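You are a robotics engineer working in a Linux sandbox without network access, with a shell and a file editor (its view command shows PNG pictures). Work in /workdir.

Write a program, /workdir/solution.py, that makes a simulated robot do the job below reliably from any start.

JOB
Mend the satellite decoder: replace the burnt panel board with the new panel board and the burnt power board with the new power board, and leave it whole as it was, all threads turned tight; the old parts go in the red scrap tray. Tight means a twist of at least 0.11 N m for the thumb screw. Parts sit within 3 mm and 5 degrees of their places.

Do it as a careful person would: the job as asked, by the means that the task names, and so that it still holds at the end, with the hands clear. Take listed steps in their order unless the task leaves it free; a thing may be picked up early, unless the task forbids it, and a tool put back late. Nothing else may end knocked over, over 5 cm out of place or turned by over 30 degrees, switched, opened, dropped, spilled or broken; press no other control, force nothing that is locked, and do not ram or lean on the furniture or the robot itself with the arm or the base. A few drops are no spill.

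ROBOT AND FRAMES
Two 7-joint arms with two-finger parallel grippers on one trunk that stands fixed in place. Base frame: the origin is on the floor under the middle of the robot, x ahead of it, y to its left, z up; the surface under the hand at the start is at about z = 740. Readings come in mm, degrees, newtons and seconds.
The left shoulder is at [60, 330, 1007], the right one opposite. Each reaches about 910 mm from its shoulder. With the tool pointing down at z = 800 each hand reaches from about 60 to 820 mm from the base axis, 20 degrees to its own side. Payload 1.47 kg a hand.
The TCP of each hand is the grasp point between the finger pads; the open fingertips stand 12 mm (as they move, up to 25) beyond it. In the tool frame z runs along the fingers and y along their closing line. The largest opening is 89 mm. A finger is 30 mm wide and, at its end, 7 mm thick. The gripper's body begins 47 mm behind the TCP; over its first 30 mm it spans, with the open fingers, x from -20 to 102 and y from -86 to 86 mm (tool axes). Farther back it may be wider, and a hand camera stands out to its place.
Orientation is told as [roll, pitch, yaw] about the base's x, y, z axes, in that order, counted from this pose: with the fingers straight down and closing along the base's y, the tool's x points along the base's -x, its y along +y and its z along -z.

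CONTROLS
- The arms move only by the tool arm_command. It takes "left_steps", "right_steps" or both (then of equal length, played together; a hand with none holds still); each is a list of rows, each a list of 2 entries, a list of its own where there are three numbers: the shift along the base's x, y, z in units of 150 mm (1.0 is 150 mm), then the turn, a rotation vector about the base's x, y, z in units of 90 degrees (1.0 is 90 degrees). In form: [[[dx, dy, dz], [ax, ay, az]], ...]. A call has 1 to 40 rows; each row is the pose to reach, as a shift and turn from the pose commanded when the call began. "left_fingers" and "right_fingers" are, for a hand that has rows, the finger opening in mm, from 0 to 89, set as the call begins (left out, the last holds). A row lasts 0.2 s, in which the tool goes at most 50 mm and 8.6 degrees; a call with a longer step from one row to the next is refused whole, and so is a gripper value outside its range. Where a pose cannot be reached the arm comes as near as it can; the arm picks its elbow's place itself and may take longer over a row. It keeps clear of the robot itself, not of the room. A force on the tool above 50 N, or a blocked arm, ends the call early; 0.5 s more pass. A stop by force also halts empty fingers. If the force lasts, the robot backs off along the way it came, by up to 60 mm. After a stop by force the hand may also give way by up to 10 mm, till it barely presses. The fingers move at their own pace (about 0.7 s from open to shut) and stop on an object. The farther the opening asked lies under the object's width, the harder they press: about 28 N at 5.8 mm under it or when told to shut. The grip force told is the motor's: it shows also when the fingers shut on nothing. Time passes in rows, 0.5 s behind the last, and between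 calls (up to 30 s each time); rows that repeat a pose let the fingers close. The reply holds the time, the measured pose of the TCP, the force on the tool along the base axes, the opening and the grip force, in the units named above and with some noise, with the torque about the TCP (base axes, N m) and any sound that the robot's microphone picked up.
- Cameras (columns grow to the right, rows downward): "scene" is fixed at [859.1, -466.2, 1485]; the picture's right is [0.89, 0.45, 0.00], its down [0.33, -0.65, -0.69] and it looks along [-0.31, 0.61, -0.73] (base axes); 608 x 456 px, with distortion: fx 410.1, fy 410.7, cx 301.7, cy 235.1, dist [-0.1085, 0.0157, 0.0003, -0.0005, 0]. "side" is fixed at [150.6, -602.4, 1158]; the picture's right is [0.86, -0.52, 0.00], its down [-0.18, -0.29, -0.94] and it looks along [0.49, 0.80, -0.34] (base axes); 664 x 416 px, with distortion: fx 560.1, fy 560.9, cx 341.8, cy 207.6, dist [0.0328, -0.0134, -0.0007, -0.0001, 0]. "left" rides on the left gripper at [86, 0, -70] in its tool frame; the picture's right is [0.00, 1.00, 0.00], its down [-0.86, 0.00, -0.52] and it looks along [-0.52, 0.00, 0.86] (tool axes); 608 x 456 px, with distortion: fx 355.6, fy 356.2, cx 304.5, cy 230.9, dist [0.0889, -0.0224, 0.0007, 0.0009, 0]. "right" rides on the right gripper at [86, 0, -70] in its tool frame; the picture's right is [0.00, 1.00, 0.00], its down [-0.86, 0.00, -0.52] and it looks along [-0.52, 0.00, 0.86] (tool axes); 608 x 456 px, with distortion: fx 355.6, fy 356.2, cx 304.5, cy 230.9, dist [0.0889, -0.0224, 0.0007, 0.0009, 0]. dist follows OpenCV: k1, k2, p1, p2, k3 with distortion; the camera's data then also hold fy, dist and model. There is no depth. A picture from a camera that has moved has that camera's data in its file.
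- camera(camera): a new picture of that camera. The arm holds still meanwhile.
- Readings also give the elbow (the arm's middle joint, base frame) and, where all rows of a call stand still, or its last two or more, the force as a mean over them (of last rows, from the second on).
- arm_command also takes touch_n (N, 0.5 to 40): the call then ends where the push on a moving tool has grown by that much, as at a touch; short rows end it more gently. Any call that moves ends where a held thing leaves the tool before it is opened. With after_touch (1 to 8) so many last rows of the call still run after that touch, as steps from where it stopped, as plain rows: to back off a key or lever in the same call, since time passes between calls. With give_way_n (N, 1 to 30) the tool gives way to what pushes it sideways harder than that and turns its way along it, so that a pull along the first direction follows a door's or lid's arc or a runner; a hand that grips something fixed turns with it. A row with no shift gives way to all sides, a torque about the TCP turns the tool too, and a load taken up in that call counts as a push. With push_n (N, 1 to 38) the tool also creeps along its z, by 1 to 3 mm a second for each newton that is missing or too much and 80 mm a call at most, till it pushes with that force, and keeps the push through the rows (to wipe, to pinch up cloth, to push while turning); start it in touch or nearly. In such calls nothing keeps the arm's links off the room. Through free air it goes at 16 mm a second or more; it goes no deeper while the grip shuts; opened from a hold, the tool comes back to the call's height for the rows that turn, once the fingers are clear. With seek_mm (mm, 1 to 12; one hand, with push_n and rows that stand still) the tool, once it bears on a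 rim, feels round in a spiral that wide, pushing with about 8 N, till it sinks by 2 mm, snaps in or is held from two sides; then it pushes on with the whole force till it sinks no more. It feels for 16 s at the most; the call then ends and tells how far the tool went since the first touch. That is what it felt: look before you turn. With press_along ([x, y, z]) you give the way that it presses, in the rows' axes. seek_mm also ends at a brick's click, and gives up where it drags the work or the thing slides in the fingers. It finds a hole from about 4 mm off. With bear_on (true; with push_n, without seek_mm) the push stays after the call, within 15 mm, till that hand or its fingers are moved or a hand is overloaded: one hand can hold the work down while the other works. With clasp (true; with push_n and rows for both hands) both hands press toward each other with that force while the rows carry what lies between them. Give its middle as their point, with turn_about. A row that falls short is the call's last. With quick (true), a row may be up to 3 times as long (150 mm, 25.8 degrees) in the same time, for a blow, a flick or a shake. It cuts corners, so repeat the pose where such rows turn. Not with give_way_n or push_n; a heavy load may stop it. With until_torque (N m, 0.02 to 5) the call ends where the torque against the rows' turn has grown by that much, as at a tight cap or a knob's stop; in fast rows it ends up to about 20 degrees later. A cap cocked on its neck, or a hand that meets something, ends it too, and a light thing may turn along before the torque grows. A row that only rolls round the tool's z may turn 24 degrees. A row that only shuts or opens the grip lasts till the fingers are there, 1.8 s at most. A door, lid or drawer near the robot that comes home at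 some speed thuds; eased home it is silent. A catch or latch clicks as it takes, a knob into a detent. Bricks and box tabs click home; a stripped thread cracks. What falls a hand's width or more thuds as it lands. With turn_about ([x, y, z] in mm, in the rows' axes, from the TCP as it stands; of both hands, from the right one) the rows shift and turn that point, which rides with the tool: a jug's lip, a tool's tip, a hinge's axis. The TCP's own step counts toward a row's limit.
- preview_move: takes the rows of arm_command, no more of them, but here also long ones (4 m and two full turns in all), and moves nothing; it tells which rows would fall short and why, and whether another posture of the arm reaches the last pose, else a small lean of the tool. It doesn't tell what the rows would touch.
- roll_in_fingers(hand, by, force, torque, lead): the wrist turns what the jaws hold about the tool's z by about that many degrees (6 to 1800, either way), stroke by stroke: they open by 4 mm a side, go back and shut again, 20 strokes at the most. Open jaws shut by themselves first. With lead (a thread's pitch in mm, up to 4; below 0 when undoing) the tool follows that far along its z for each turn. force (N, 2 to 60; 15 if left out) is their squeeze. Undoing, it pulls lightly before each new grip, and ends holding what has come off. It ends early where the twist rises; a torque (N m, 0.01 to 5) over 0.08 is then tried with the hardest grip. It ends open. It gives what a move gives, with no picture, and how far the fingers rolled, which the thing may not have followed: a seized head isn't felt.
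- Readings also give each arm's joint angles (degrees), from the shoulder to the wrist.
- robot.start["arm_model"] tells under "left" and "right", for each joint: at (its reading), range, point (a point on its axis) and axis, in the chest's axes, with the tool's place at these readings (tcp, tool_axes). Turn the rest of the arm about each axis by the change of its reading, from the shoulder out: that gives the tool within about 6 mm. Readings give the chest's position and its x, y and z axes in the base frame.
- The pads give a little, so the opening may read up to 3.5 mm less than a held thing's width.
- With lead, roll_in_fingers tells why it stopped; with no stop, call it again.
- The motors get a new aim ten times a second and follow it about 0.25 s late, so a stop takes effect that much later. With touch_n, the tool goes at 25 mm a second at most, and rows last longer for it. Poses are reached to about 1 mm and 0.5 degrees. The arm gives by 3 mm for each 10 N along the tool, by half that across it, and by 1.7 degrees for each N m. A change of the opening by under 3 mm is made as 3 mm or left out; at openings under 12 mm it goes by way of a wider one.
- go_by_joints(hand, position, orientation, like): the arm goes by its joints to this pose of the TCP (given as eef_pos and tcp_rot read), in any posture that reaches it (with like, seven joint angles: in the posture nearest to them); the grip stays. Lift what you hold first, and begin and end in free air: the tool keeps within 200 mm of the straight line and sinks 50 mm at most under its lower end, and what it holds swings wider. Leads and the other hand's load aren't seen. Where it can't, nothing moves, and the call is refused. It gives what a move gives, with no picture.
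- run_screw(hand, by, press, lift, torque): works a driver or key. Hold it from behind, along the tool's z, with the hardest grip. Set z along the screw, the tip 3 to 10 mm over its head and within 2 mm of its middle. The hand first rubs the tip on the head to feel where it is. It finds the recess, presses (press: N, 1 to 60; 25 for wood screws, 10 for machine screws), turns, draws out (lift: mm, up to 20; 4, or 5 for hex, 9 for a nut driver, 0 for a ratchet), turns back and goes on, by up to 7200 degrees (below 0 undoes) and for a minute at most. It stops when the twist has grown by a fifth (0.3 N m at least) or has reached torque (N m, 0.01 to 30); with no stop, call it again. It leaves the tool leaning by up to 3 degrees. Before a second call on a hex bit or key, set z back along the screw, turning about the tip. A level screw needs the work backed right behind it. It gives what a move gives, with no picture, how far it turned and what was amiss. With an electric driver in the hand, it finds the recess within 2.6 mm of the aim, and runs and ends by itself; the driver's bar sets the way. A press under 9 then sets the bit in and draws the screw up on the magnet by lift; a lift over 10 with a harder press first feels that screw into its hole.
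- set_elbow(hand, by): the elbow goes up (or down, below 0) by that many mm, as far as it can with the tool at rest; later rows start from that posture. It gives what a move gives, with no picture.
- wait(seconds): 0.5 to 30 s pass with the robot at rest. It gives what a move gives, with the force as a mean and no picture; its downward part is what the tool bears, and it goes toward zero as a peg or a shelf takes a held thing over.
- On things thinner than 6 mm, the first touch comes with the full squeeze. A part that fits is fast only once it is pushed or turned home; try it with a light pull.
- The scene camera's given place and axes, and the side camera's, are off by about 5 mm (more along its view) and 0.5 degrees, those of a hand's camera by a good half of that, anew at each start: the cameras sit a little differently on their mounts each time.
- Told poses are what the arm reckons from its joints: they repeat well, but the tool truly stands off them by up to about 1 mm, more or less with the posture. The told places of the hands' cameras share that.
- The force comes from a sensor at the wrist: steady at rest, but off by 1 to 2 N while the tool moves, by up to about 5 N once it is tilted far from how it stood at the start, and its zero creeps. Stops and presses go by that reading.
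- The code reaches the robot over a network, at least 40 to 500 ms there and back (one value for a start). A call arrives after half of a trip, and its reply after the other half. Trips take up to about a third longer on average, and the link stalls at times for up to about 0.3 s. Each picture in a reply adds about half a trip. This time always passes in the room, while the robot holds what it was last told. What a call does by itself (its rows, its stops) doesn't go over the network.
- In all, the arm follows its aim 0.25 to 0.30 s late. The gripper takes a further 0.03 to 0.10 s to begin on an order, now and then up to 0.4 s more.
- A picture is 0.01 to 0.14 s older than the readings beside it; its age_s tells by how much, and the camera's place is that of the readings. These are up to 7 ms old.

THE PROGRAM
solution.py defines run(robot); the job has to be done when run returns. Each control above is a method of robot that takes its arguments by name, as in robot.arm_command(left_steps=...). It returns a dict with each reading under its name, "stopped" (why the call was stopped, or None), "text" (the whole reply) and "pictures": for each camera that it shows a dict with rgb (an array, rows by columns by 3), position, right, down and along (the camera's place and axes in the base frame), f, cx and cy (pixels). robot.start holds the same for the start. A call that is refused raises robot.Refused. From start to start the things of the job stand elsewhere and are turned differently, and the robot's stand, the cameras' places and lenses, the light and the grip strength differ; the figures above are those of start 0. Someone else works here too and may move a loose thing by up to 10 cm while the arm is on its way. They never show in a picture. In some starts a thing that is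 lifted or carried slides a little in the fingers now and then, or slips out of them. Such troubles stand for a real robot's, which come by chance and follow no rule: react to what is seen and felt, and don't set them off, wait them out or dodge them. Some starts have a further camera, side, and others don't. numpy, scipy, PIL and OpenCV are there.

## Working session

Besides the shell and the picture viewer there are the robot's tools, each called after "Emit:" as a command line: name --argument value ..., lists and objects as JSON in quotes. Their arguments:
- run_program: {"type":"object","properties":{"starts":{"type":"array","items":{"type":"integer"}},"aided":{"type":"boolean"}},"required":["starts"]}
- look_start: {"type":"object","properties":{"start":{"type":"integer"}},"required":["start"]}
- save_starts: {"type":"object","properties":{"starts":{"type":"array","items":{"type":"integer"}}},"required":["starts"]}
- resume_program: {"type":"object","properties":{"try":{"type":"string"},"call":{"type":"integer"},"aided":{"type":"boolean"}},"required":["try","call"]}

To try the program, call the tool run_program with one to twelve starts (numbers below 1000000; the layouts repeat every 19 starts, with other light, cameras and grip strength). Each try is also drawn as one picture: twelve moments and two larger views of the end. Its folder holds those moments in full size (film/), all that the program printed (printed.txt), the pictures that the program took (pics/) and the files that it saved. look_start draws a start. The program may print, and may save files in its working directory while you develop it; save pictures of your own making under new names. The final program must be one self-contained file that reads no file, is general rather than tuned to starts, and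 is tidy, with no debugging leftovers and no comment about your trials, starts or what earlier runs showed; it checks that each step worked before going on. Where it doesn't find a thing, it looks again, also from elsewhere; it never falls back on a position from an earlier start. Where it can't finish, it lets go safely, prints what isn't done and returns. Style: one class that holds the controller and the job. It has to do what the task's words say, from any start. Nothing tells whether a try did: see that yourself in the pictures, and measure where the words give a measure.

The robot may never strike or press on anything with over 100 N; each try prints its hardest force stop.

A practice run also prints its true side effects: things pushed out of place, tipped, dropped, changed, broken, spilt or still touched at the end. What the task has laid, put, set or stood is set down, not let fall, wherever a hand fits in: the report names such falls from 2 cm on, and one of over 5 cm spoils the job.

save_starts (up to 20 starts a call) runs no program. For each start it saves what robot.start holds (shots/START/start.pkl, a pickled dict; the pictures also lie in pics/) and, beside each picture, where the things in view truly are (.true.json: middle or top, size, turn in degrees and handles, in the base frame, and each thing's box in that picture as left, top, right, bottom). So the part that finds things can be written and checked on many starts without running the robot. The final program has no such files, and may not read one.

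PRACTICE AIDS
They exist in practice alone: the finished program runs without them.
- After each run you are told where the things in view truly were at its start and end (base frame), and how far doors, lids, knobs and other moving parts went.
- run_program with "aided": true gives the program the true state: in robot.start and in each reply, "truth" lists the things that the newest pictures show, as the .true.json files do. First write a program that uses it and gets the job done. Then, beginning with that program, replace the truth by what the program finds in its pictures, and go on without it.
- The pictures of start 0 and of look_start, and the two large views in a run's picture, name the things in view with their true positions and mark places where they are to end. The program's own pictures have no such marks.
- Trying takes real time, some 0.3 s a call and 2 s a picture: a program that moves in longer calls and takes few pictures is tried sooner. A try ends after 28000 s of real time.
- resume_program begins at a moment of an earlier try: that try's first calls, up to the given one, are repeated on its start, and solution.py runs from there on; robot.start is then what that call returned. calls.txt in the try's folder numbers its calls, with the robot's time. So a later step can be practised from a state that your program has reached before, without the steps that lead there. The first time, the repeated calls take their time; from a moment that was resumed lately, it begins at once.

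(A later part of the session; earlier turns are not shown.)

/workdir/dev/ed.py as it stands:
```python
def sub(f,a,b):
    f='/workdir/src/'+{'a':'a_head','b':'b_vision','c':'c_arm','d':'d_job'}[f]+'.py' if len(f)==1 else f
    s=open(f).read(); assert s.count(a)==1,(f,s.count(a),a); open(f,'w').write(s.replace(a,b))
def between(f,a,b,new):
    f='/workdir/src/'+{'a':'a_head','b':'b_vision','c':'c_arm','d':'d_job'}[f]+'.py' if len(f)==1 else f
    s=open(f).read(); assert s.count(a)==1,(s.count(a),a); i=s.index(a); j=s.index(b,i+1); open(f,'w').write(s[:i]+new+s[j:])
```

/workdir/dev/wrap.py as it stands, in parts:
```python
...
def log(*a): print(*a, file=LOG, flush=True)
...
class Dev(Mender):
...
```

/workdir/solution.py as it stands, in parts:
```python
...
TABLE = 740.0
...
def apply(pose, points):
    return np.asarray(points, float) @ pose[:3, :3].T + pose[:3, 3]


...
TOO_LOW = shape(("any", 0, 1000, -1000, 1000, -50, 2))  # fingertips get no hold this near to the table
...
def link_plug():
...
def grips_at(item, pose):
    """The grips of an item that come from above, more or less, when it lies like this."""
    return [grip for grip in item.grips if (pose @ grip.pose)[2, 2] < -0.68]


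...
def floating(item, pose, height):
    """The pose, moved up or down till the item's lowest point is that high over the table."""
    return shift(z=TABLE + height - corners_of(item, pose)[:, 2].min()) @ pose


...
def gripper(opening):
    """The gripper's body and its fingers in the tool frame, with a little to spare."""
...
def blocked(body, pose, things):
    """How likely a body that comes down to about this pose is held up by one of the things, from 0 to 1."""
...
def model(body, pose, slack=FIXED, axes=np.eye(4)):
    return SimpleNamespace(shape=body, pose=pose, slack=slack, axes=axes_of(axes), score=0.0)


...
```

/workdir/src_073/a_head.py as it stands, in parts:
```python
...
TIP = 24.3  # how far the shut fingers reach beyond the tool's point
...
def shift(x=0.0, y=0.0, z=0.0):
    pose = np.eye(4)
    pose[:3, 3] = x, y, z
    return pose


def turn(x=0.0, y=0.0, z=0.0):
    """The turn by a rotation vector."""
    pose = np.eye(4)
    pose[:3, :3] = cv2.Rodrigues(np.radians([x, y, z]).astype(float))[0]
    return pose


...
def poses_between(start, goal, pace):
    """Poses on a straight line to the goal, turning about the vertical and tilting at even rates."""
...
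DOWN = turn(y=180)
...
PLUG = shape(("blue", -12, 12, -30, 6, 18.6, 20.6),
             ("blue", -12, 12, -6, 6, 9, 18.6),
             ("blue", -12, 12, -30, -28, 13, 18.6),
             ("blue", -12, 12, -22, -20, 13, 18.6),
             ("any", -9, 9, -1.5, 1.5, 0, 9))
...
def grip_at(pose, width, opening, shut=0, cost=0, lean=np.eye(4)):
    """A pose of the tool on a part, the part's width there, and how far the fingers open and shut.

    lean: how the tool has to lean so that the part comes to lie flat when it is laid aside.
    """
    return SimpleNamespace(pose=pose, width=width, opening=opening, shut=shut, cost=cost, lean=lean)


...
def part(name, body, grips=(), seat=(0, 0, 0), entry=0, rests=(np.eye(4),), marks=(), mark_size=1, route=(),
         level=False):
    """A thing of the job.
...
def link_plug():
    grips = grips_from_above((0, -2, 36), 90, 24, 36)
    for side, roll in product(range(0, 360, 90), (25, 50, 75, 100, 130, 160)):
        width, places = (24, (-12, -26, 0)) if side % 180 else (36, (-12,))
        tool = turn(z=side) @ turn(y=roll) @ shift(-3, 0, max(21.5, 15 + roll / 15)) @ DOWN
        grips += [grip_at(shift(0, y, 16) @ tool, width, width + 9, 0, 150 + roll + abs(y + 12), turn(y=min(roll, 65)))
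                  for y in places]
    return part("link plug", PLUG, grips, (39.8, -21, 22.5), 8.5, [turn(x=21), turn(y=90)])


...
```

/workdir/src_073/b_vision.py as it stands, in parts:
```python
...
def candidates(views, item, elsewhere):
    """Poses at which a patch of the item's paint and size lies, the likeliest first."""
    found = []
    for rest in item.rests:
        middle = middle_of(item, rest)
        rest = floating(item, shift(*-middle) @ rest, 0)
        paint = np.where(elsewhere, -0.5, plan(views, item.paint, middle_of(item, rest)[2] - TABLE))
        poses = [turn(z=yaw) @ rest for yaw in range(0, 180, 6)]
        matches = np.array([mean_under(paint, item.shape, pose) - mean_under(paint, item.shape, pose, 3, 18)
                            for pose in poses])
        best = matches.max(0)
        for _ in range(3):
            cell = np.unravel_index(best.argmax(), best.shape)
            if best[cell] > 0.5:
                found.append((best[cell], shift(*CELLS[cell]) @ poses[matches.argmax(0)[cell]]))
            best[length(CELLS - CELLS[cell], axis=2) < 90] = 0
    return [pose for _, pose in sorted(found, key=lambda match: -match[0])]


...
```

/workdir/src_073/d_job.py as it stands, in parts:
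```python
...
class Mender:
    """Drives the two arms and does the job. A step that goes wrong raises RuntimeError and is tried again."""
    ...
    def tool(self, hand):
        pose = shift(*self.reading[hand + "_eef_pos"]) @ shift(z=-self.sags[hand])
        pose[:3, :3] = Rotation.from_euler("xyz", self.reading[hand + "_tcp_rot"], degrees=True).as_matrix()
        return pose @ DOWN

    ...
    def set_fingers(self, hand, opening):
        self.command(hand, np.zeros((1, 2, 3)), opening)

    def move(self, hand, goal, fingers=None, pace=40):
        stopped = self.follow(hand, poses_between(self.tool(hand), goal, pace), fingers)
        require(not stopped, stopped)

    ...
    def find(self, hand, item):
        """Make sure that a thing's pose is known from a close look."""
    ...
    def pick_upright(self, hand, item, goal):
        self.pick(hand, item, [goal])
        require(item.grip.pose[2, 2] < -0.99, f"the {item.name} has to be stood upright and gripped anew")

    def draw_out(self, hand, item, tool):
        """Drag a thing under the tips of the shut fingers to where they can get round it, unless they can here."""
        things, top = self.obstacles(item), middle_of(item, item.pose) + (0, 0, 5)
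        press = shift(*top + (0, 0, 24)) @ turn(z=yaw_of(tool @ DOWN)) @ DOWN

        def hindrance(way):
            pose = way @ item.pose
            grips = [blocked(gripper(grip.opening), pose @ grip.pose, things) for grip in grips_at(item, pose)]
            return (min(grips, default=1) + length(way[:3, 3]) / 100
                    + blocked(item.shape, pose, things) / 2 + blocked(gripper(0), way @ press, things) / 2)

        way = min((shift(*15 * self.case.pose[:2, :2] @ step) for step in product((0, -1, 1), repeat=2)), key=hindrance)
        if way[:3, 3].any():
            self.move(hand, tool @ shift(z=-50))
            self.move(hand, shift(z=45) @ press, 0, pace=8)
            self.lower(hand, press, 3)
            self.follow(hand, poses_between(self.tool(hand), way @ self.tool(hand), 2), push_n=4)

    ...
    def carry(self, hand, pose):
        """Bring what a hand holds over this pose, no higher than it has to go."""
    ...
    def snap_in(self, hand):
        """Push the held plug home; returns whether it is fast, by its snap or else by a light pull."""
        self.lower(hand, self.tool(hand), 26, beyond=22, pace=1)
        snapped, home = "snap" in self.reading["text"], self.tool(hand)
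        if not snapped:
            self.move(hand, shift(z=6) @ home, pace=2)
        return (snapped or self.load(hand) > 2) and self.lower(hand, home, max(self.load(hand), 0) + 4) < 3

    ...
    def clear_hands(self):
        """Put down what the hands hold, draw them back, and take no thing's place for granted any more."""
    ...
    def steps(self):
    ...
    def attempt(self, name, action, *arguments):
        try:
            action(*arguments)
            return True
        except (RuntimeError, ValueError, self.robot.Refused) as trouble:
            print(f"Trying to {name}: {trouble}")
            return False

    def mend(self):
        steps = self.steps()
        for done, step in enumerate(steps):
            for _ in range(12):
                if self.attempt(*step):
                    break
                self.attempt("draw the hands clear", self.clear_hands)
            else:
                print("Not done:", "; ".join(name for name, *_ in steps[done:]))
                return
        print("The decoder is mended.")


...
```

View /workdir/v/e.png

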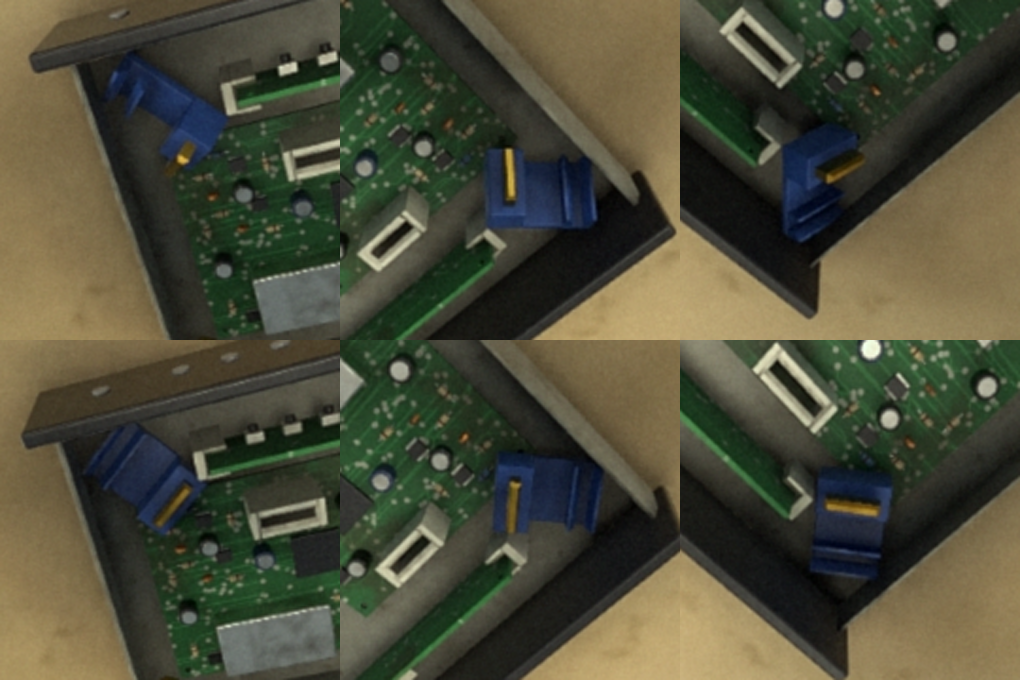

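```bash
cd /workdir && cat > /tmp/e.py <<'E'
from ed import *
sub('a','''    return part("link plug", PLUG, grips,''','''    for half, roll, (yaw, width, x) in product((0, 180), (0, -20, 20), ((90, 18, 0), (0, 3, 0), (0, 3, 12), (0, 3, -12))):
        by_the_blade = turn(z=yaw) @ turn(y=roll) @ shift(x, 0, 7 - abs(roll) / 8 - TIP) @ turn(z=half)
        grips.append(grip_at(by_the_blade, width, width + 10, 0, 380 + abs(roll) + abs(x)))
    return part("link plug", PLUG, grips,''')
sub('d','''way @ self.tool(hand), 2), push_n=4)''','''way @ self.tool(hand), 2), push_n=4, touch_n=15)''')
sub('d','''26, beyond=22, pace=1)''','''26, beyond=22, pace=0.6)''')
E
PYTHONPATH=$PYTHONPATH:/workdir/dev python /tmp/e.py && python build.py dev resume=074_start162:222 troubles=8 last=9
```

```text
(no output)
```

Emit:
resume_program --try "074_start162" --call 222 --aided true

```text
start 162: the program ran to its end; ended at 782 s after 171 calls; force stops 0; side effects: sat link is still touched; picture: runs/075_start162/film.png
truly, at the start (base frame, mm): decoder base middle [604.0, 33.0, 763.0], turned -49.0 degrees; new power board middle [450.0, 481.0, 752.0], turned 42.0 degrees; new panel board middle [419.0, 274.0, 744.0], turned 156.0 degrees; vented cover middle [604.0, 33.0, 774.0], turned -49.0 degrees; thumb screw middle [583.0, 144.0, 789.0], turned -49.0 degrees; thumb screw middle [711.0, -4.0, 789.0], turned -49.0 degrees; red scrap tray top [700.0, -260.0, 744.0], turned -90.0 degrees; scrap tray middle [700.0, -260.0, 754.0], turned -90.0 degrees
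truly, at the end (base frame, mm): decoder base middle [451.0, -20.0, 763.0], turned -91.0 degrees; new power board middle [450.0, 481.0, 752.0], turned 42.0 degrees; new panel board middle [400.0, -20.0, 765.0], turned -91.0 degrees; vented cover middle [626.0, -22.0, 764.0], turned -91.0 degrees; link plug middle [427.0, -259.0, 750.0], turned 108.0 degrees; thumb screw middle [684.0, 75.0, 779.0], turned -53.0 degrees; thumb screw middle [683.0, -121.0, 779.0], turned -39.0 degrees; burnt panel board middle [652.0, -279.0, 748.0], turned -91.0 degrees; burnt power board middle [468.0, 35.0, 766.0], turned -91.0 degrees; red scrap tray top [700.0, -260.0, 744.0], turned -90.0 degrees; scrap tray middle [700.0, -260.0, 754.0], turned -90.0 degrees; control board middle [440.0, -645.0, 756.0], turned -90.0 degrees
stopped
clock 782.1 calls 393
```

```bash
cd /workdir; grep -E '!!!!!|feel|draw_out |take_hold|recognise link|REFUSED|snap_in' runs/075_start162/log.txt | cut -c1-190
```

```text
   recognise link plug 3 1s 0.96 0.00 [414.4 -97.9 771.8] yaw 128.2 tilt [174.8   0.3]
233 t512 pick_upright>pick>feel r 414.9 -101.3 793.7 | 5 -23 -54 F 0.3 -0.4 -0.4 Tz 0.01 w 13.3 0 q 5 -49 
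234 t513 pick>take_hold>set_fingers r 414.8 -101.3 793.7 | 5 -23 -54 F 0.4 -0.5 -0.5 Tz 0.01 w 3.5 21 q 5 -49 
!!!!! 234 RuntimeError('the link plug has to be stood upright and gripped anew')
   recognise link plug 3 1s 1.00 0.00 [ 430.6 -247.6  761.4] yaw 122.4 tilt [-179.4   -0. ]
254 t550 pick_upright>pick>feel r 426.9 -241.4 780.9 | -1 -20 -58 F -0.1 -0.3 -0.1 Tz 0.02 w 13.3 0 q -6 -66 
255 t551 pick>take_hold>set_fingers r 427.0 -241.2 781.4 | -1 -20 -58 F 0.7 0.0 0.9 Tz 0.0 w 3.5 21 q -6 -66 
!!!!! 255 RuntimeError('the link plug has to be stood upright and gripped anew')
   recognise link plug 3 1s 0.99 0.00 [ 438.2 -256.6  760.9] yaw 118.0 tilt [-179.    0.]
275 t584 pick_upright>pick>feel r 435.4 -250.5 779.2 | -2 -21 -62 F 0.4 -0.2 -0.3 Tz 0.0 w 13.3 0 q -7 -64 
276 t585 pick>take_hold>set_fingers r 435.3 -250.4 779.2 | -2 -21 -62 F 0.3 -0.2 -0.3 Tz 0.0 w 11.9 24 q -7 -64 
!!!!! 276 RuntimeError('the right hand has no proper hold of the link plug')
   recognise link plug 3 1s 1.00 0.00 [ 437.8 -257.   761.4] yaw 119.1 tilt [179.7   0. ]
293 t616 pick_upright>pick>feel r 440.6 -260.5 783.5 | -1 -20 -60 F -0.1 -0.5 -0.1 Tz 0.02 w 13.3 0 q -4 -67 
294 t617 pick>take_hold>set_fingers r 440.7 -260.3 783.7 | -1 -20 -60 F 0.0 -0.3 0.0 Tz 0.02 w 3.5 20 q -4 -67 
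!!!!! 294 RuntimeError('the link plug has to be stood upright and gripped anew')
   recognise link plug 3 1s 0.99 0.00 [ 431.7 -245.7  761.7] yaw 116.3 tilt [-179.5    0. ]
314 t650 pick_upright>pick>feel r 430.5 -239.9 780.3 | -1 -20 -64 F 0.2 -0.7 0.2 Tz 0.0 w 12.8 0 q -7 -62 
315 t651 pick>take_hold>set_fingers r 429.9 -239.0 781.2 | -1 -20 -64 F 1.1 -0.3 2.2 Tz -0.02 w 3.5 21 q -7 -62 
!!!!! 315 RuntimeError('the link plug has to be stood upright and gripped anew')
   recognise link plug 3 1s 0.99 0.00 [ 437.6 -255.1  761.2] yaw 112.7 tilt [-179.2    0. ]
335 t684 pick_upright>pick>feel r 435.8 -249.1 780.8 | -1 -20 -67 F 0.2 -0.4 -0.1 Tz 0.01 w 12.5 0 q -7 -62 
336 t685 pick>take_hold>set_fingers r 436.0 -249.2 781.6 | -1 -20 -67 F 0.4 -0.6 1.7 Tz 0.0 w 3.5 20 q -8 -62 
!!!!! 336 RuntimeError('the link plug has to be stood upright and gripped anew')
   recognise link plug 3 1s 0.98 0.00 [ 438.3 -255.7  761.5] yaw 108.1 tilt [179.8  -0. ]
356 t718 pick_upright>pick>feel r 436.9 -249.2 779.6 | 0 -20 -72 F -0.1 -0.3 -0.4 Tz 0.02 w 12.8 0 q -6 -59 
357 t719 pick>take_hold>set_fingers r 436.9 -249.2 779.7 | 0 -20 -72 F -0.1 -0.3 0.2 Tz 0.01 w 11.6 22 q -6 -59 
!!!!! 357 RuntimeError('the right hand has no proper hold of the link plug')
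   recognise link plug 3 1s 0.98 0.00 [ 438.4 -255.4  761.6] yaw 107.4 tilt [180.   0.]
374 t750 pick_upright>pick>feel r 433.6 -238.5 776.0 | 0 -20 -73 F 0.1 -0.1 0.2 Tz 0.01 w 12.8 0 q -5 -56 
375 t751 pick>take_hold>set_fingers r 433.5 -238.4 776.1 | 0 -20 -73 F 0.4 -0.2 0.2 Tz 0.0 w 11.3 22 q -5 -56 
!!!!! 375 RuntimeError('the right hand has no proper hold of the link plug')
   recognise link plug 3 1s 0.98 0.00 [ 438.3 -255.5  761.3] yaw 107.7 tilt [-179.3    0. ]
392 t781 pick_upright>pick>feel r 440.3 -260.0 783.8 | -1 -20 -73 F 0.0 -0.2 -0.4 Tz 0.01 w 12.8 0 q -6 -60 
393 t782 pick>take_hold>set_fingers r 440.3 -259.9 783.8 | -1 -20 -73 F 0.2 -0.2 -0.7 Tz 0.0 w 3.5 21 q -6 -60 
!!!!! 393 RuntimeError('the link plug has to be stood upright and gripped anew')
```

```bash
cd /workdir && python build.py final && python - <<'E'
exec(open('/workdir/solution.py').read())
p=link_plug()
for name,R in (('upside',turn(y=180)),('side',turn(y=90)),('end',turn(x=-90)),('end2',turn(x=90)),('rest',turn(x=21))):
    pose=floating(p,shift(450,-250)@R,0); L=[]
    for g in grips_at(p,pose):
        b=blocked(gripper(g.opening),pose@g.pose,[model(TOO_LOW,shift(z=TABLE))]); L.append((round(g.cost+800*b),round(g.cost),g.width,round(np.degrees(np.arccos(-g.pose[2,2]))),round(apply(pose@g.pose,[(15,0,TIP),(-15,0,TIP)])[:,2].min()-TABLE,1)))
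    print(name,[tuple(map(float,x)) for x in sorted(set(L))[:9]])
E
```

```text
upside [(380.0, 380.0, 3.0, 180.0, 13.6), (380.0, 380.0, 18.0, 180.0, 13.6), (392.0, 392.0, 3.0, 180.0, 13.6), (400.0, 400.0, 3.0, 160.0, 11.2), (400.0, 400.0, 18.0, 160.0, 11.2), (412.0, 412.0, 3.0, 160.0, 7.1), (412.0, 412.0, 3.0, 160.0, 15.3), (534.0, 310.0, 36.0, 160.0, -0.3), (679.0, 310.0, 24.0, 160.0, -0.3)]
side [(225.0, 225.0, 36.0, 75.0, 4.6), (250.0, 250.0, 36.0, 100.0, 7.3), (280.0, 280.0, 36.0, 130.0, 3.8), (1000.0, 200.0, 36.0, 50.0, -1.7)]
end [(214.0, 214.0, 24.0, 50.0, 18.3), (225.0, 225.0, 24.0, 75.0, 10.6), (239.0, 239.0, 24.0, 75.0, 24.6), (250.0, 250.0, 24.0, 100.0, 13.3), (264.0, 264.0, 24.0, 100.0, 27.3), (280.0, 280.0, 24.0, 130.0, 9.8), (294.0, 294.0, 24.0, 130.0, 23.8), (325.0, 262.0, 24.0, 100.0, 1.3), (334.0, 200.0, 24.0, 50.0, 4.3)]
end2 [(212.0, 212.0, 24.0, 50.0, 16.3), (225.0, 225.0, 24.0, 75.0, 10.6), (237.0, 237.0, 24.0, 75.0, 22.6), (250.0, 250.0, 24.0, 100.0, 13.3), (262.0, 262.0, 24.0, 100.0, 25.3), (280.0, 280.0, 24.0, 130.0, 9.8), (292.0, 292.0, 24.0, 130.0, 21.8), (334.0, 200.0, 24.0, 50.0, 4.3), (647.0, 264.0, 24.0, 100.0, -0.7)]
rest [(0.0, 0.0, 24.0, 0.0, 5.4), (175.0, 175.0, 24.0, 25.0, 7.5), (187.0, 187.0, 24.0, 25.0, 4.9), (187.0, 187.0, 24.0, 25.0, 11.8), (189.0, 189.0, 24.0, 25.0, 2.5), (200.0, 200.0, 24.0, 50.0, 2.9), (212.0, 212.0, 24.0, 50.0, 7.2), (511.0, 175.0, 24.0, 25.0, 0.6), (919.0, 214.0, 24.0, 50.0, -2.1)]
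```

```bash
cd /workdir && cat > /tmp/e.py <<'E'
from ed import *
between('a','''    for half, roll, (yaw, width, x) in product''','''    return part("link plug"''','''    for side, roll in product(range(0, 360, 90), (0, -20, 20)):
        width, by_the_blade = 18 if side % 180 else 3, shift(z=7 - abs(roll) / 7) @ turn(z=side) @ turn(y=roll)
        grips.append(grip_at(by_the_blade @ shift(z=-TIP), width, width + 9, 0, 500 + 5 * abs(roll)))
''')
sub('a','''shift(-3, 0, max(21.5, 15 + roll / 15)) @ DOWN''','''shift(-3, 0, max(21.5, 4.3 + 0.15 * roll)) @ DOWN''')
E
PYTHONPATH=$PYTHONPATH:/workdir/dev python /tmp/e.py && grep -A12 '^def link_plug' src/a_head.py && python build.py dev resume=074_start162:222 troubles=8 last=9
```

```text
def link_plug():
    grips = grips_from_above((0, -2, 36), 90, 24, 36)
    for side, roll in product(range(0, 360, 90), (25, 50, 75, 100, 130, 160)):
        width, places = (24, (-12, -26, 0)) if side % 180 else (36, (-12,))
        tool = turn(z=side) @ turn(y=roll) @ shift(-3, 0, max(21.5, 4.3 + 0.15 * roll)) @ DOWN
        grips += [grip_at(shift(0, y, 16) @ tool, width, width + 9, 0, 150 + roll + abs(y + 12), turn(y=min(roll, 65)))
                  for y in places]
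    for side, roll in product(range(0, 360, 90), (0, -20, 20)):
        width, by_the_blade = 18 if side % 180 else 3, shift(z=7 - abs(roll) / 7) @ turn(z=side) @ turn(y=roll)
        grips.append(grip_at(by_the_blade @ shift(z=-TIP), width, width + 9, 0, 500 + 5 * abs(roll)))
    return part("link plug", PLUG, grips, (39.8, -21, 22.5), 8.5, [turn(x=21), turn(y=90)])
```

Emit:
resume_program --try "074_start162" --call 222 --aided true

```text
start 162: the program ran to its end; ended at 692 s after 109 calls; force stops 0; side effects: sat link is still touched; picture: runs/076_start162/film.png
truly, at the start (base frame, mm): decoder base middle [604.0, 33.0, 763.0], turned -49.0 degrees; new power board middle [450.0, 481.0, 752.0], turned 42.0 degrees; new panel board middle [419.0, 274.0, 744.0], turned 156.0 degrees; vented cover middle [604.0, 33.0, 774.0], turned -49.0 degrees; thumb screw middle [583.0, 144.0, 789.0], turned -49.0 degrees; thumb screw middle [711.0, -4.0, 789.0], turned -49.0 degrees; red scrap tray top [700.0, -260.0, 744.0], turned -90.0 degrees; scrap tray middle [700.0, -260.0, 754.0], turned -90.0 degrees
truly, at the end (base frame, mm): decoder base middle [451.0, -20.0, 763.0], turned -91.0 degrees; new power board middle [450.0, 481.0, 752.0], turned 42.0 degrees; new panel board middle [400.0, -20.0, 765.0], turned -91.0 degrees; vented cover middle [626.0, -22.0, 764.0], turned -91.0 degrees; link plug middle [463.0, -273.0, 750.0], turned 163.0 degrees; thumb screw middle [684.0, 75.0, 779.0], turned -53.0 degrees; thumb screw middle [683.0, -121.0, 779.0], turned -39.0 degrees; burnt panel board middle [652.0, -279.0, 748.0], turned -91.0 degrees; burnt power board middle [468.0, 35.0, 766.0], turned -91.0 degrees;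 red scrap tray top [700.0, -260.0, 744.0], turned -90.0 degrees; scrap tray middle [700.0, -260.0, 754.0], turned -90.0 degrees; control board middle [440.0, -645.0, 756.0], turned -90.0 degrees
stopped
clock 692.0 calls 331
```

```bash
cd /workdir; grep -E '!!!!!|feel|draw_out |take_hold|recognise link|REFUSED|snap_in' runs/076_start162/log.txt | cut -c1-190; ls dev/x*.py; head -30 dev/x7.py
```

```text
   recognise link plug 3 1s 0.97 0.00 [414.4 -97.3 771.4] yaw 127.9 tilt [176.7   0.3]
233 t513 pick_upright>pick>feel r 417.4 -103.4 789.9 | 3 15 -52 F 0.3 -0.1 1.1 Tz 0.01 w 11.9 0 q -5 -125 
234 t514 pick>take_hold>set_fingers r 417.8 -103.2 790.3 | 3 15 -52 F 0.7 0.7 1.3 Tz 0.02 w 3.5 20 q -5 -125 
!!!!! 234 RuntimeError('the link plug has to be stood upright and gripped anew')
!!!!! 237 RuntimeError('the right hand has no proper hold of the link plug')
!!!!! 240 RuntimeError('the link plug is not where it was')
   recognise link plug 3 1s 0.27 0.00 [ 397.4 -125.   856. ] yaw -45.8 tilt [-51.9  47.7]
   recognise link plug 3 2s 0.97 0.00 [ 518.1 -160.8  762.2] yaw -86.5 tilt [178.8  -0.1]
269 t577 pick_upright>pick>feel r 531.3 -173.8 771.9 | 1 -19 93 F 0.1 0.3 1.4 Tz 0.0 w 45.2 0 q 2 73 
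270 t578 pick>take_hold>set_fingers r 531.1 -174.0 771.8 | 1 -19 93 F 0.1 0.4 1.3 Tz 0.0 w 36.0 23 q 2 73 
!!!!! 270 RuntimeError('the link plug has to be stood upright and gripped anew')
!!!!! 273 RuntimeError('the right hand has no proper hold of the link plug')
!!!!! 278 RuntimeError('the link plug is not where it was')
   recognise link plug 3 1s 0.99 0.00 [ 460.5 -264.   761.1] yaw 168.0 tilt [-179.1    0. ]
294 t622 pick_upright>pick>feel r 452.6 -301.6 771.9 | -1 -18 78 F 0.8 0.3 0.8 Tz 0.03 w 32.8 0 q 5 65 
295 t623 pick>take_hold>set_fingers r 453.2 -300.9 771.7 | -1 -18 78 F 0.7 0.2 1.0 Tz 0.02 w 0.0 19 q 5 65 
!!!!! 295 RuntimeError('the right hand has no proper hold of the link plug')
   recognise link plug 3 1s 0.99 0.00 [ 465.  -262.7  761.4] yaw 172.8 tilt [-179.9   -0. ]
312 t656 pick_upright>pick>feel r 460.1 -300.3 771.6 | 0 -19 83 F 0.5 0.4 0.9 Tz 0.01 w 33.1 0 q 6 63 
313 t658 pick>take_hold>set_fingers r 460.0 -300.3 771.5 | 0 -19 83 F 0.2 0.4 1.1 Tz 0.01 w 0.0 17 q 6 63 
!!!!! 313 RuntimeError('the right hand has no proper hold of the link plug')
   recognise link plug 3 1s 0.99 0.00 [ 466.3 -261.5  761.3] yaw 163.5 tilt [-179.2    0. ]
330 t691 pick_upright>pick>feel r 474.3 -275.6 771.4 | 1 -19 163 F -0.3 -0.1 1.8 Tz -0.01 w 45.2 0 q 0 16 
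331 t692 pick>take_hold>set_fingers r 474.3 -275.6 771.4 | 1 -19 163 F -0.1 0.0 1.5 Tz -0.01 w 36.0 23 q 0 16 
!!!!! 331 RuntimeError('the link plug has to be stood upright and gripped anew')
dev/x1.py
dev/x2.py
dev/x3.py
dev/x4.py
dev/x5.py
dev/x6.py
dev/x7.py
dev/x8.py
def _steps(s):
    def act():
        s.clear_hands()
        keep('survey', s.survey(), [])
        V=[]
        for yaw,lean,d in ((0,0,235),(120,0,235),(240,0,235),(0,-21,200),(90,-21,160)):
            if s.look('right',(488,-245,747),d,[yaw],[lean]): V.append(s.view('right'))
        keep('screw',V,[])
        V=[]
        for yaw,lean,d in ((0,0,200),(90,-21,160)):
            if s.look('right',(509,-117,787),d,[yaw],[lean]): V.append(s.view('right'))
        s.look('right',(509,79,795),170,[180],[25]); V.append(s.view('right'))
        keep('hole',V,[])
    return [('x',act)]
Dev.steps=_steps
```

```bash
cd /workdir && cat > /tmp/e.py <<'E'
from ed import *
between('a','''    for side, roll in product(range(0, 360, 90), (0, -20, 20)):''','''    return part("link plug"''','''    for side, roll in product(range(0, 360, 90), (160, 180)):
        by_the_blade = shift(z=roll / 8 - 15.3) @ turn(z=side) @ turn(y=roll) @ shift(z=TIP) @ DOWN
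        width = 18 if side % 180 else 3
        grips.append(grip_at(by_the_blade, width, width + 10, 0, 5 * (roll + width - 100), turn(y=65)))
''')
sub('a','''max(21.5, 4.3 + 0.15 * roll)''','''max(21.5, 15 + roll / 15)''')
sub('a','''(25, 50, 75, 100, 130, 160)''','''(25, 50, 75, 100, 130)''')
sub('d','''                self.attempt("draw the hands clear", self.clear_hands)
''','''                any(self.attempt(*steps[-1]) for _ in range(2))
''')
E
PYTHONPATH=$PYTHONPATH:/workdir/dev python /tmp/e.py && python build.py dev resume=074_start162:222 troubles=10 last=9
```

```text
(no output)
```

Emit:
resume_program --try "074_start162" --call 222 --aided true

```text
start 162: the program ran to its end; ended at 535 s after 35 calls; force stops 0; side effects: sat link is still touched; picture: runs/077_start162/film.png
truly, at the start (base frame, mm): decoder base middle [604.0, 33.0, 763.0], turned -49.0 degrees; new power board middle [450.0, 481.0, 752.0], turned 42.0 degrees; new panel board middle [419.0, 274.0, 744.0], turned 156.0 degrees; vented cover middle [604.0, 33.0, 774.0], turned -49.0 degrees; thumb screw middle [583.0, 144.0, 789.0], turned -49.0 degrees; thumb screw middle [711.0, -4.0, 789.0], turned -49.0 degrees; red scrap tray top [700.0, -260.0, 744.0], turned -90.0 degrees; scrap tray middle [700.0, -260.0, 754.0], turned -90.0 degrees
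truly, at the end (base frame, mm): decoder base middle [451.0, -20.0, 763.0], turned -91.0 degrees; new power board middle [450.0, 481.0, 752.0], turned 42.0 degrees; new panel board middle [400.0, -20.0, 765.0], turned -91.0 degrees; vented cover middle [626.0, -22.0, 764.0], turned -91.0 degrees; link plug middle [416.0, -54.0, 862.0], turned -71.0 degrees; thumb screw middle [684.0, 75.0, 779.0], turned -53.0 degrees; thumb screw middle [683.0, -121.0, 779.0], turned -39.0 degrees; burnt panel board middle [652.0, -279.0, 748.0], turned -91.0 degrees; burnt power board middle [468.0, 35.0, 766.0], turned -91.0 degrees; red scrap tray top [700.0, -260.0, 744.0], turned -90.0 degrees; scrap tray middle [700.0, -260.0, 754.0], turned -90.0 degrees
stopped
clock 535.2 calls 257
```

```bash
cd /workdir; grep -E '!!!!!|draw_out |take_hold|recognise link|REFUSED|snap_in' runs/077_start162/log.txt | cut -c1-150
```

```text
   recognise link plug 3 1s 0.97 0.00 [414.4 -97.3 771.4] yaw 127.9 tilt [176.7   0.3]
234 t513 pick>take_hold>set_fingers r 418.5 -103.1 790.3 | -4 -15 129 F 0.8 -1.0 1.2 Tz 0.0 w 3.5 20 q 1 56 
!!!!! 234 RuntimeError('the link plug has to be stood upright and gripped anew')
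!!!!! 235 RuntimeError('stopped in row 4 (right hand): the held thing left the tool; the commanded pose is now the measured one')
240 t522 pick>take_hold>set_fingers r 425.6 -107.1 790.5 | -3 -15 110 F 0.5 0.0 1.2 Tz 0.01 w 3.5 20 q 2 72 
!!!!! 240 RuntimeError('the link plug has to be stood upright and gripped anew')
!!!!! 243 RuntimeError('the link plug is not where it was')
!!!!! 245 RuntimeError('the link plug is not where it was')
!!!!! 247 RuntimeError('the link plug is not where it was')
!!!!! 249 RuntimeError('the link plug is not where it was')
!!!!! 251 RuntimeError('the link plug is not where it was')
!!!!! 253 RuntimeError('the link plug is not where it was')
!!!!! 255 RuntimeError('the link plug is not where it was')
!!!!! 257 RuntimeError('the link plug is not where it was')
```

```bash
cd /workdir && cat > /tmp/e.py <<'E'
from ed import *
sub('d','''                any(self.attempt(*steps[-1]) for _ in range(2))
''','''                for _ in range(3):
                    if self.attempt("draw the hands clear", self.clear_hands):
                        break
''')
E
PYTHONPATH=$PYTHONPATH:/workdir/dev python /tmp/e.py && grep -A3 '^235' runs/077_start162/log.txt | cut -c1-150; python build.py dev resume=074_start162:222 troubles=12 last=9
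```

```text
235 t515 travel>rise>move r 418.3 -103.3 889.6 | -4 -15 129 F 0.5 -0.3 0.8 Tz 0.0 w 0.0 18 q 0 64 stopped in row 4 (right hand): the held thing left t
      T link plug [(415.0, -105.0, 760.0, 111.0, 180)]
!!!!! 235 RuntimeError('stopped in row 4 (right hand): the held thing left the tool; the commanded pose is now the measured one')
===== put the link plug back 235
```

Emit:
resume_program --try "074_start162" --call 222 --aided true

```text
start 162: the program ran to its end; ended at 623 s after 69 calls; force stops 0; side effects: none; picture: runs/078_start162/film.png
truly, at the start (base frame, mm): decoder base middle [604.0, 33.0, 763.0], turned -49.0 degrees; new power board middle [450.0, 481.0, 752.0], turned 42.0 degrees; new panel board middle [419.0, 274.0, 744.0], turned 156.0 degrees; vented cover middle [604.0, 33.0, 774.0], turned -49.0 degrees; thumb screw middle [583.0, 144.0, 789.0], turned -49.0 degrees; thumb screw middle [711.0, -4.0, 789.0], turned -49.0 degrees; red scrap tray top [700.0, -260.0, 744.0], turned -90.0 degrees; scrap tray middle [700.0, -260.0, 754.0], turned -90.0 degrees
truly, at the end (base frame, mm): decoder base middle [451.0, -21.0, 763.0], turned -91.0 degrees; new power board middle [450.0, 481.0, 752.0], turned 42.0 degrees; new panel board middle [400.0, -20.0, 765.0], turned -91.0 degrees; vented cover middle [626.0, -22.0, 764.0], turned -91.0 degrees; link plug middle [416.0, -60.0, 773.0], turned -91.0 degrees; thumb screw middle [684.0, 75.0, 779.0], turned -53.0 degrees; thumb screw middle [683.0, -121.0, 779.0], turned -39.0 degrees; burnt panel board middle [652.0, -279.0, 748.0], turned -91.0 degrees; burnt power board middle [468.0, 35.0, 766.0], turned -91.0 degrees; red scrap tray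 top [700.0, -260.0, 744.0], turned -90.0 degrees; scrap tray middle [700.0, -260.0, 754.0], turned -90.0 degrees; decoder leaflet middle [902.0, 170.0, 873.0], turned -85.0 degrees
The decoder is mended.
clock 623.0 calls 291
```

```bash
cd /workdir; grep -E '!!!!!|draw_out |take_hold|recognise link|REFUSED|snap_in' runs/078_start162/log.txt | cut -c1-150
```

```text
   recognise link plug 3 1s 0.96 0.00 [414.5 -97.9 771.8] yaw 128.3 tilt [175.    0.2]
234 t513 pick>take_hold>set_fingers r 418.0 -104.4 790.2 | -5 -16 130 F 0.5 0.0 1.4 Tz 0.01 w 3.5 20 q 1 52 
!!!!! 234 RuntimeError('the link plug has to be stood upright and gripped anew')
   recognise link plug 3 1s 0.98 0.00 [ 441.9 -277.2  752.2] yaw -25.2 tilt [44.9 81.4]
255 t556 pick>take_hold>set_fingers r 432.3 -302.9 773.5 | -1 -15 97 F 0.6 0.1 0.9 Tz 0.02 w 36.0 23 q -1 56 
!!!!! 255 RuntimeError('the link plug has to be stood upright and gripped anew')
   recognise link plug 3 1s 0.99 0.00 [ 454.2 -275.8  738.7] yaw -83.5 tilt [20.4 -0.4]
276 t597 pick>take_hold>set_fingers r 440.9 -277.6 772.3 | 0 20 -173 F 0.7 -0.2 0.2 Tz 0.0 w 24.1 23 q -8 53 
286 t620 seat>snap_in>lower r 426.5 -61.0 797.3 | 0 0 179 F -0.1 0.2 2.7 Tz -0.01 w 24.1 23 q 37 49 TOUCH heard: snap
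287 t621 seat>snap_in>lower r 426.5 -61.0 797.3 | 0 0 179 F 0.8 0.4 0.9 Tz 0.0 w 24.1 23 q 37 49 TOUCH
```

```bash
cd /workdir && cat > dev/x9.py <<'E'
def lose(s):
    h='right'; s.find(h,s.case); s.find(h,s.plug); s.pick_upright(h,s.plug,s.case.pose@s.plug.seat)
    a=s.plug.pose; b=s.case.pose@s.plug.seat; P=poses_between(a,b,4); s.carry(h,P[int(len(P)*RNG.uniform(.5,.999))])
    s.set_fingers(h,34); s.move(h,shift(z=30)@s.tool(h)); s.robot.wait(seconds=1); log('DROP',SPY.n,'link plug'); s.set_fingers(h,0); s.clear_hands()
def _steps(s):
    S=Mender.steps(s)
    if s.first: return [S[s.first]]
    return S[:5]+[S[5],('lose',lambda: lose(s)),S[8]]*LAST
Dev.steps=_steps
E
python build.py dev extra=dev/x9.py troubles=26 last=4 seed=1
```

```text
(no output)
```

Emit:
run_program --starts '[144,145,146,150,151,153,154,156]' --aided true

```text
start 144: the program ran to its end; ended at 1627 s after 683 calls; force stops 0; side effects: none; picture: runs/079_start144/film.png
truly, at the start (base frame, mm): decoder base middle [567.0, 87.0, 763.0], turned -63.0 degrees; new power board middle [471.0, 303.0, 752.0], turned 156.0 degrees; new panel board middle [627.0, 281.0, 744.0], turned 9.0 degrees; vented cover middle [567.0, 87.0, 774.0], turned -63.0 degrees; thumb screw middle [574.0, 200.0, 789.0], turned -63.0 degrees; thumb screw middle [662.0, 26.0, 789.0], turned -63.0 degrees; red scrap tray top [700.0, -210.0, 744.0], turned -90.0 degrees; scrap tray middle [700.0, -210.0, 754.0], turned -90.0 degrees
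truly, at the end (base frame, mm): decoder base middle [450.0, 16.0, 763.0], turned -90.0 degrees; new power board middle [471.0, 303.0, 752.0], turned 156.0 degrees; new panel board middle [627.0, 281.0, 744.0], turned 9.0 degrees; vented cover middle [626.0, 18.0, 764.0], turned -89.0 degrees; link plug middle [417.0, -69.0, 760.0], turned -64.0 degrees; thumb screw middle [682.0, 117.0, 779.0], turned -52.0 degrees; thumb screw middle [684.0, -79.0, 779.0], turned -49.0 degrees; burnt panel board middle [398.0, 16.0, 765.0], turned -90.0 degrees; burnt power board middle [467.0, 71.0, 766.0], turned -90.0 degrees; red scrap tray top [700.0, -210.0, 744.0], turned -90.0 degrees; control board middle [440.0, -595.0, 756.0], turned -90.0 degrees
Not done: put the link plug back
clock 1627.1 calls 683

start 145: the program ran to its end; ended at 1293 s after 604 calls; force stops 0; side effects: none; picture: runs/079_start145/film.png
truly, at the start (base frame, mm): decoder base middle [656.0, 67.0, 763.0], turned -81.0 degrees; new power board middle [724.0, 311.0, 752.0], turned -109.0 degrees; new panel board middle [630.0, 521.0, 744.0], turned 80.0 degrees; vented cover middle [657.0, 67.0, 774.0], turned -81.0 degrees; thumb screw middle [698.0, 173.0, 789.0], turned -81.0 degrees; thumb screw middle [728.0, -21.0, 789.0], turned -81.0 degrees; red scrap tray top [700.0, -210.0, 744.0], turned -90.0 degrees; scrap tray middle [700.0, -210.0, 754.0], turned -90.0 degrees
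truly, at the end (base frame, mm): decoder base middle [450.0, 10.0, 763.0], turned -91.0 degrees; new power board middle [724.0, 311.0, 752.0], turned -109.0 degrees; new panel board middle [630.0, 521.0, 744.0], turned 80.0 degrees; vented cover middle [627.0, 11.0, 764.0], turned -90.0 degrees; link plug middle [415.0, -30.0, 773.0], turned -91.0 degrees; thumb screw middle [684.0, 109.0, 779.0], turned -51.0 degrees; thumb screw middle [682.0, -87.0, 779.0], turned -51.0 degrees; burnt panel board middle [399.0, 11.0, 765.0], turned -91.0 degrees; burnt power board middle [467.0, 65.0, 766.0], turned -91.0 degrees; red scrap tray top [700.0, -210.0, 744.0], turned -90.0 degrees; scrap tray middle [700.0, -210.0, 754.0], turned -90.0 degrees; decoder leaflet middle [901.0, 34.0, 873.0], turned -94.0 degrees
The decoder is mended.
clock 1291.8 calls 604

start 146: the program ran to its end; ended at 883 s after 386 calls; force stops 0; side effects: none; picture: runs/079_start146/film.png
truly, at the start (base frame, mm): decoder base middle [563.0, 54.0, 763.0], turned -135.0 degrees; new power board middle [641.0, 292.0, 752.0], turned -7.0 degrees; new panel board middle [591.0, 509.0, 744.0], turned -121.0 degrees; vented cover middle [563.0, 54.0, 774.0], turned -135.0 degrees; thumb screw middle [673.0, 84.0, 789.0], turned -135.0 degrees; thumb screw middle [535.0, -56.0, 789.0], turned -135.0 degrees; red scrap tray top [650.0, -210.0, 744.0], turned -90.0 degrees; scrap tray middle [650.0, -210.0, 754.0], turned -90.0 degrees
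truly, at the end (base frame, mm): decoder base middle [438.0, 10.0, 763.0], turned -90.0 degrees; new power board middle [641.0, 292.0, 752.0], turned -7.0 degrees; new panel board middle [591.0, 509.0, 744.0], turned -121.0 degrees; vented cover middle [609.0, 13.0, 764.0], turned -92.0 degrees; link plug middle [387.0, -76.0, 757.0], turned -94.0 degrees; thumb screw middle [669.0, 109.0, 779.0], turned -52.0 degrees; thumb screw middle [662.0, -87.0, 779.0], turned -50.0 degrees; burnt panel board middle [387.0, 10.0, 765.0], turned -90.0 degrees; burnt power board middle [454.0, 64.0, 766.0], turned -90.0 degrees; red scrap tray top [650.0, -210.0, 744.0], turned -90.0 degrees; control board middle [390.0, -595.0, 756.0], turned -90.0 degrees; scrap tray middle [650.0, -210.0, 754.0], turned -90.0 degrees; fence unit panel middle [565.0, -650.0, 766.0], turned -90.0 degrees
Not done: put the link plug back; pull the link plug; lose; put the link plug back; pull the link plug; lose; put the link plug back; pull the link plug; lose; put the link plug back
clock 882.9 calls 386

start 150: the program ran to its end; ended at 793 s after 376 calls; force stops 0; side effects: none; picture: runs/079_start150/film.png
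truly, at the start (base frame, mm): decoder base middle [629.0, -37.0, 763.0], turned -53.0 degrees; new power board middle [715.0, 180.0, 752.0], turned -44.0 degrees; new panel board middle [450.0, 311.0, 744.0], turned -37.0 degrees; vented cover middle [630.0, -36.0, 774.0], turned -53.0 degrees; thumb screw middle [617.0, 76.0, 789.0], turned -53.0 degrees; thumb screw middle [734.0, -81.0, 789.0], turned -53.0 degrees; red scrap tray top [750.0, -310.0, 744.0], turned -90.0 degrees; scrap tray middle [750.0, -310.0, 754.0], turned -90.0 degrees
truly, at the end (base frame, mm): decoder base middle [464.0, -55.0, 763.0], turned -87.0 degrees; new power board middle [715.0, 180.0, 752.0], turned -44.0 degrees; new panel board middle [450.0, 311.0, 744.0], turned -37.0 degrees; vented cover middle [625.0, -18.0, 764.0], turned -91.0 degrees; link plug middle [418.0, -141.0, 757.0], turned -87.0 degrees; thumb screw middle [682.0, 79.0, 779.0], turned -53.0 degrees; thumb screw middle [680.0, -117.0, 779.0], turned -49.0 degrees; burnt panel board middle [413.0, -58.0, 765.0], turned -87.0 degrees; burnt power board middle [479.0, 0.0, 766.0], turned -87.0 degrees; red scrap tray top [750.0, -310.0, 744.0], turned -90.0 degrees
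Not done: put the link plug back; pull the link plug; lose; put the link plug back; pull the link plug; lose; put the link plug back; pull the link plug; lose; put the link plug back
clock 792.7 calls 376

start 151: the program ran to its end; ended at 945 s after 477 calls; force stops 0; side effects: none; picture: runs/079_start151/film.png
truly, at the start (base frame, mm): decoder base middle [581.0, -36.0, 763.0], turned -39.0 degrees; new power board middle [688.0, 138.0, 752.0], turned -179.0 degrees; new panel board middle [500.0, 295.0, 744.0], turned 134.0 degrees; vented cover middle [581.0, -36.0, 774.0], turned -39.0 degrees; thumb screw middle [541.0, 70.0, 789.0], turned -39.0 degrees; thumb screw middle [693.0, -53.0, 789.0], turned -39.0 degrees; red scrap tray top [750.0, -360.0, 744.0], turned -90.0 degrees
truly, at the end (base frame, mm): decoder base middle [452.0, -19.0, 763.0], turned -90.0 degrees; new power board middle [688.0, 138.0, 752.0], turned -179.0 degrees; new panel board middle [500.0, 295.0, 744.0], turned 134.0 degrees; vented cover middle [627.0, -19.0, 764.0], turned -90.0 degrees; link plug middle [418.0, -59.0, 773.0], turned -90.0 degrees; thumb screw middle [683.0, 80.0, 779.0], turned -50.0 degrees; thumb screw middle [684.0, -116.0, 779.0], turned -50.0 degrees; burnt panel board middle [401.0, -19.0, 765.0], turned -90.0 degrees; burnt power board middle [469.0, 37.0, 766.0], turned -90.0 degrees; red scrap tray top [750.0, -360.0, 744.0], turned -90.0 degrees; decoder leaflet middle [955.0, -25.0, 873.0], turned -94.0 degrees
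The decoder is mended.
clock 945.0 calls 477

start 153: the program ran to its end; ended at 1016 s after 481 calls; force stops 0; side effects: none; picture: runs/079_start153/film.png
truly, at the start (base frame, mm): decoder base middle [468.0, 36.0, 763.0], turned -84.0 degrees; new power board middle [624.0, 410.0, 752.0], turned -3.0 degrees; new panel board middle [628.0, 250.0, 744.0], turned -86.0 degrees; vented cover middle [468.0, 36.0, 774.0], turned -84.0 degrees; thumb screw middle [514.0, 139.0, 789.0], turned -84.0 degrees; thumb screw middle [535.0, -55.0, 789.0], turned -84.0 degrees; red scrap tray top [650.0, -260.0, 744.0], turned -90.0 degrees; scrap tray middle [650.0, -260.0, 754.0], turned -90.0 degrees
truly, at the end (base frame, mm): decoder base middle [453.0, -23.0, 763.0], turned -90.0 degrees; new power board middle [624.0, 410.0, 752.0], turned -3.0 degrees; new panel board middle [628.0, 250.0, 744.0], turned -86.0 degrees; vented cover middle [630.0, -23.0, 764.0], turned -90.0 degrees; link plug middle [405.0, -108.0, 759.0], turned -161.0 degrees; thumb screw middle [687.0, 75.0, 779.0], turned -53.0 degrees; thumb screw middle [686.0, -121.0, 779.0], turned -49.0 degrees; burnt panel board middle [402.0, -23.0, 765.0], turned -90.0 degrees; burnt power board middle [470.0, 33.0, 766.0], turned -90.0 degrees; red scrap tray top [650.0, -260.0, 744.0], turned -90.0 degrees; scrap tray middle [650.0, -260.0, 754.0], turned -90.0 degrees; control board middle [390.0, -645.0, 756.0], turned -90.0 degrees
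Not done: put the link plug back; pull the link plug; lose; put the link plug back; pull the link plug; lose; put the link plug back
clock 1015.8 calls 481

start 154: the program ran to its end; ended at 1948 s after 763 calls; force stops 0; side effects: none; picture: runs/079_start154/film.png
truly, at the start (base frame, mm): decoder base middle [513.0, 69.0, 763.0], turned -108.0 degrees; new power board middle [703.0, 297.0, 752.0], turned -31.0 degrees; new panel board middle [699.0, 139.0, 744.0], turned -148.0 degrees; vented cover middle [513.0, 69.0, 774.0], turned -108.0 degrees; thumb screw middle [598.0, 144.0, 789.0], turned -108.0 degrees; thumb screw middle [537.0, -42.0, 789.0], turned -108.0 degrees; red scrap tray top [650.0, -260.0, 744.0], turned -90.0 degrees
truly, at the end (base frame, mm): decoder base middle [452.0, -28.0, 763.0], turned -90.0 degrees; new power board middle [703.0, 297.0, 752.0], turned -31.0 degrees; new panel board middle [699.0, 139.0, 744.0], turned -148.0 degrees; vented cover middle [630.0, -30.0, 764.0], turned -90.0 degrees; link plug middle [436.0, -277.0, 745.0], turned -97.0 degrees; thumb screw middle [686.0, 68.0, 779.0], turned -53.0 degrees; thumb screw middle [685.0, -128.0, 779.0], turned -54.0 degrees; burnt panel board middle [401.0, -27.0, 765.0], turned -90.0 degrees; burnt power board middle [469.0, 28.0, 766.0], turned -90.0 degrees; red scrap tray top [650.0, -260.0, 744.0], turned -90.0 degrees; scrap tray middle [650.0, -260.0, 754.0], turned -90.0 degrees; control board middle [390.0, -645.0, 756.0], turned -90.0 degrees
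Not done: put the link plug back
clock 1948.0 calls 763

start 156: the program ran to its end; ended at 1212 s after 566 calls; force stops 0; side effects: none; picture: runs/079_start156/film.png
truly, at the start (base frame, mm): decoder base middle [546.0, 47.0, 763.0], turned -111.0 degrees; new power board middle [423.0, 366.0, 752.0], turned -24.0 degrees; new panel board middle [647.0, 348.0, 744.0], turned 20.0 degrees; vented cover middle [547.0, 46.0, 774.0], turned -111.0 degrees; thumb screw middle [635.0, 118.0, 789.0], turned -111.0 degrees; thumb screw middle [565.0, -65.0, 789.0], turned -111.0 degrees; red scrap tray top [700.0, -210.0, 744.0], turned -90.0 degrees; scrap tray middle [700.0, -210.0, 754.0], turned -90.0 degrees
truly, at the end (base frame, mm): decoder base middle [456.0, 23.0, 763.0], turned -89.0 degrees; new power board middle [423.0, 366.0, 752.0], turned -24.0 degrees; new panel board middle [647.0, 348.0, 744.0], turned 20.0 degrees; vented cover middle [628.0, 16.0, 764.0], turned -90.0 degrees; link plug middle [404.0, -106.0, 745.0], turned -81.0 degrees; thumb screw middle [684.0, 114.0, 779.0], turned -52.0 degrees; thumb screw middle [683.0, -82.0, 779.0], turned -51.0 degrees; burnt panel board middle [405.0, 22.0, 765.0], turned -89.0 degrees; burnt power board middle [471.0, 79.0, 766.0], turned -89.0 degrees; red scrap tray top [700.0, -210.0, 744.0], turned -90.0 degrees; control board middle [440.0, -595.0, 756.0], turned -90.0 degrees
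Not done: put the link plug back; pull the link plug; lose; put the link plug back
clock 1211.7 calls 566
```

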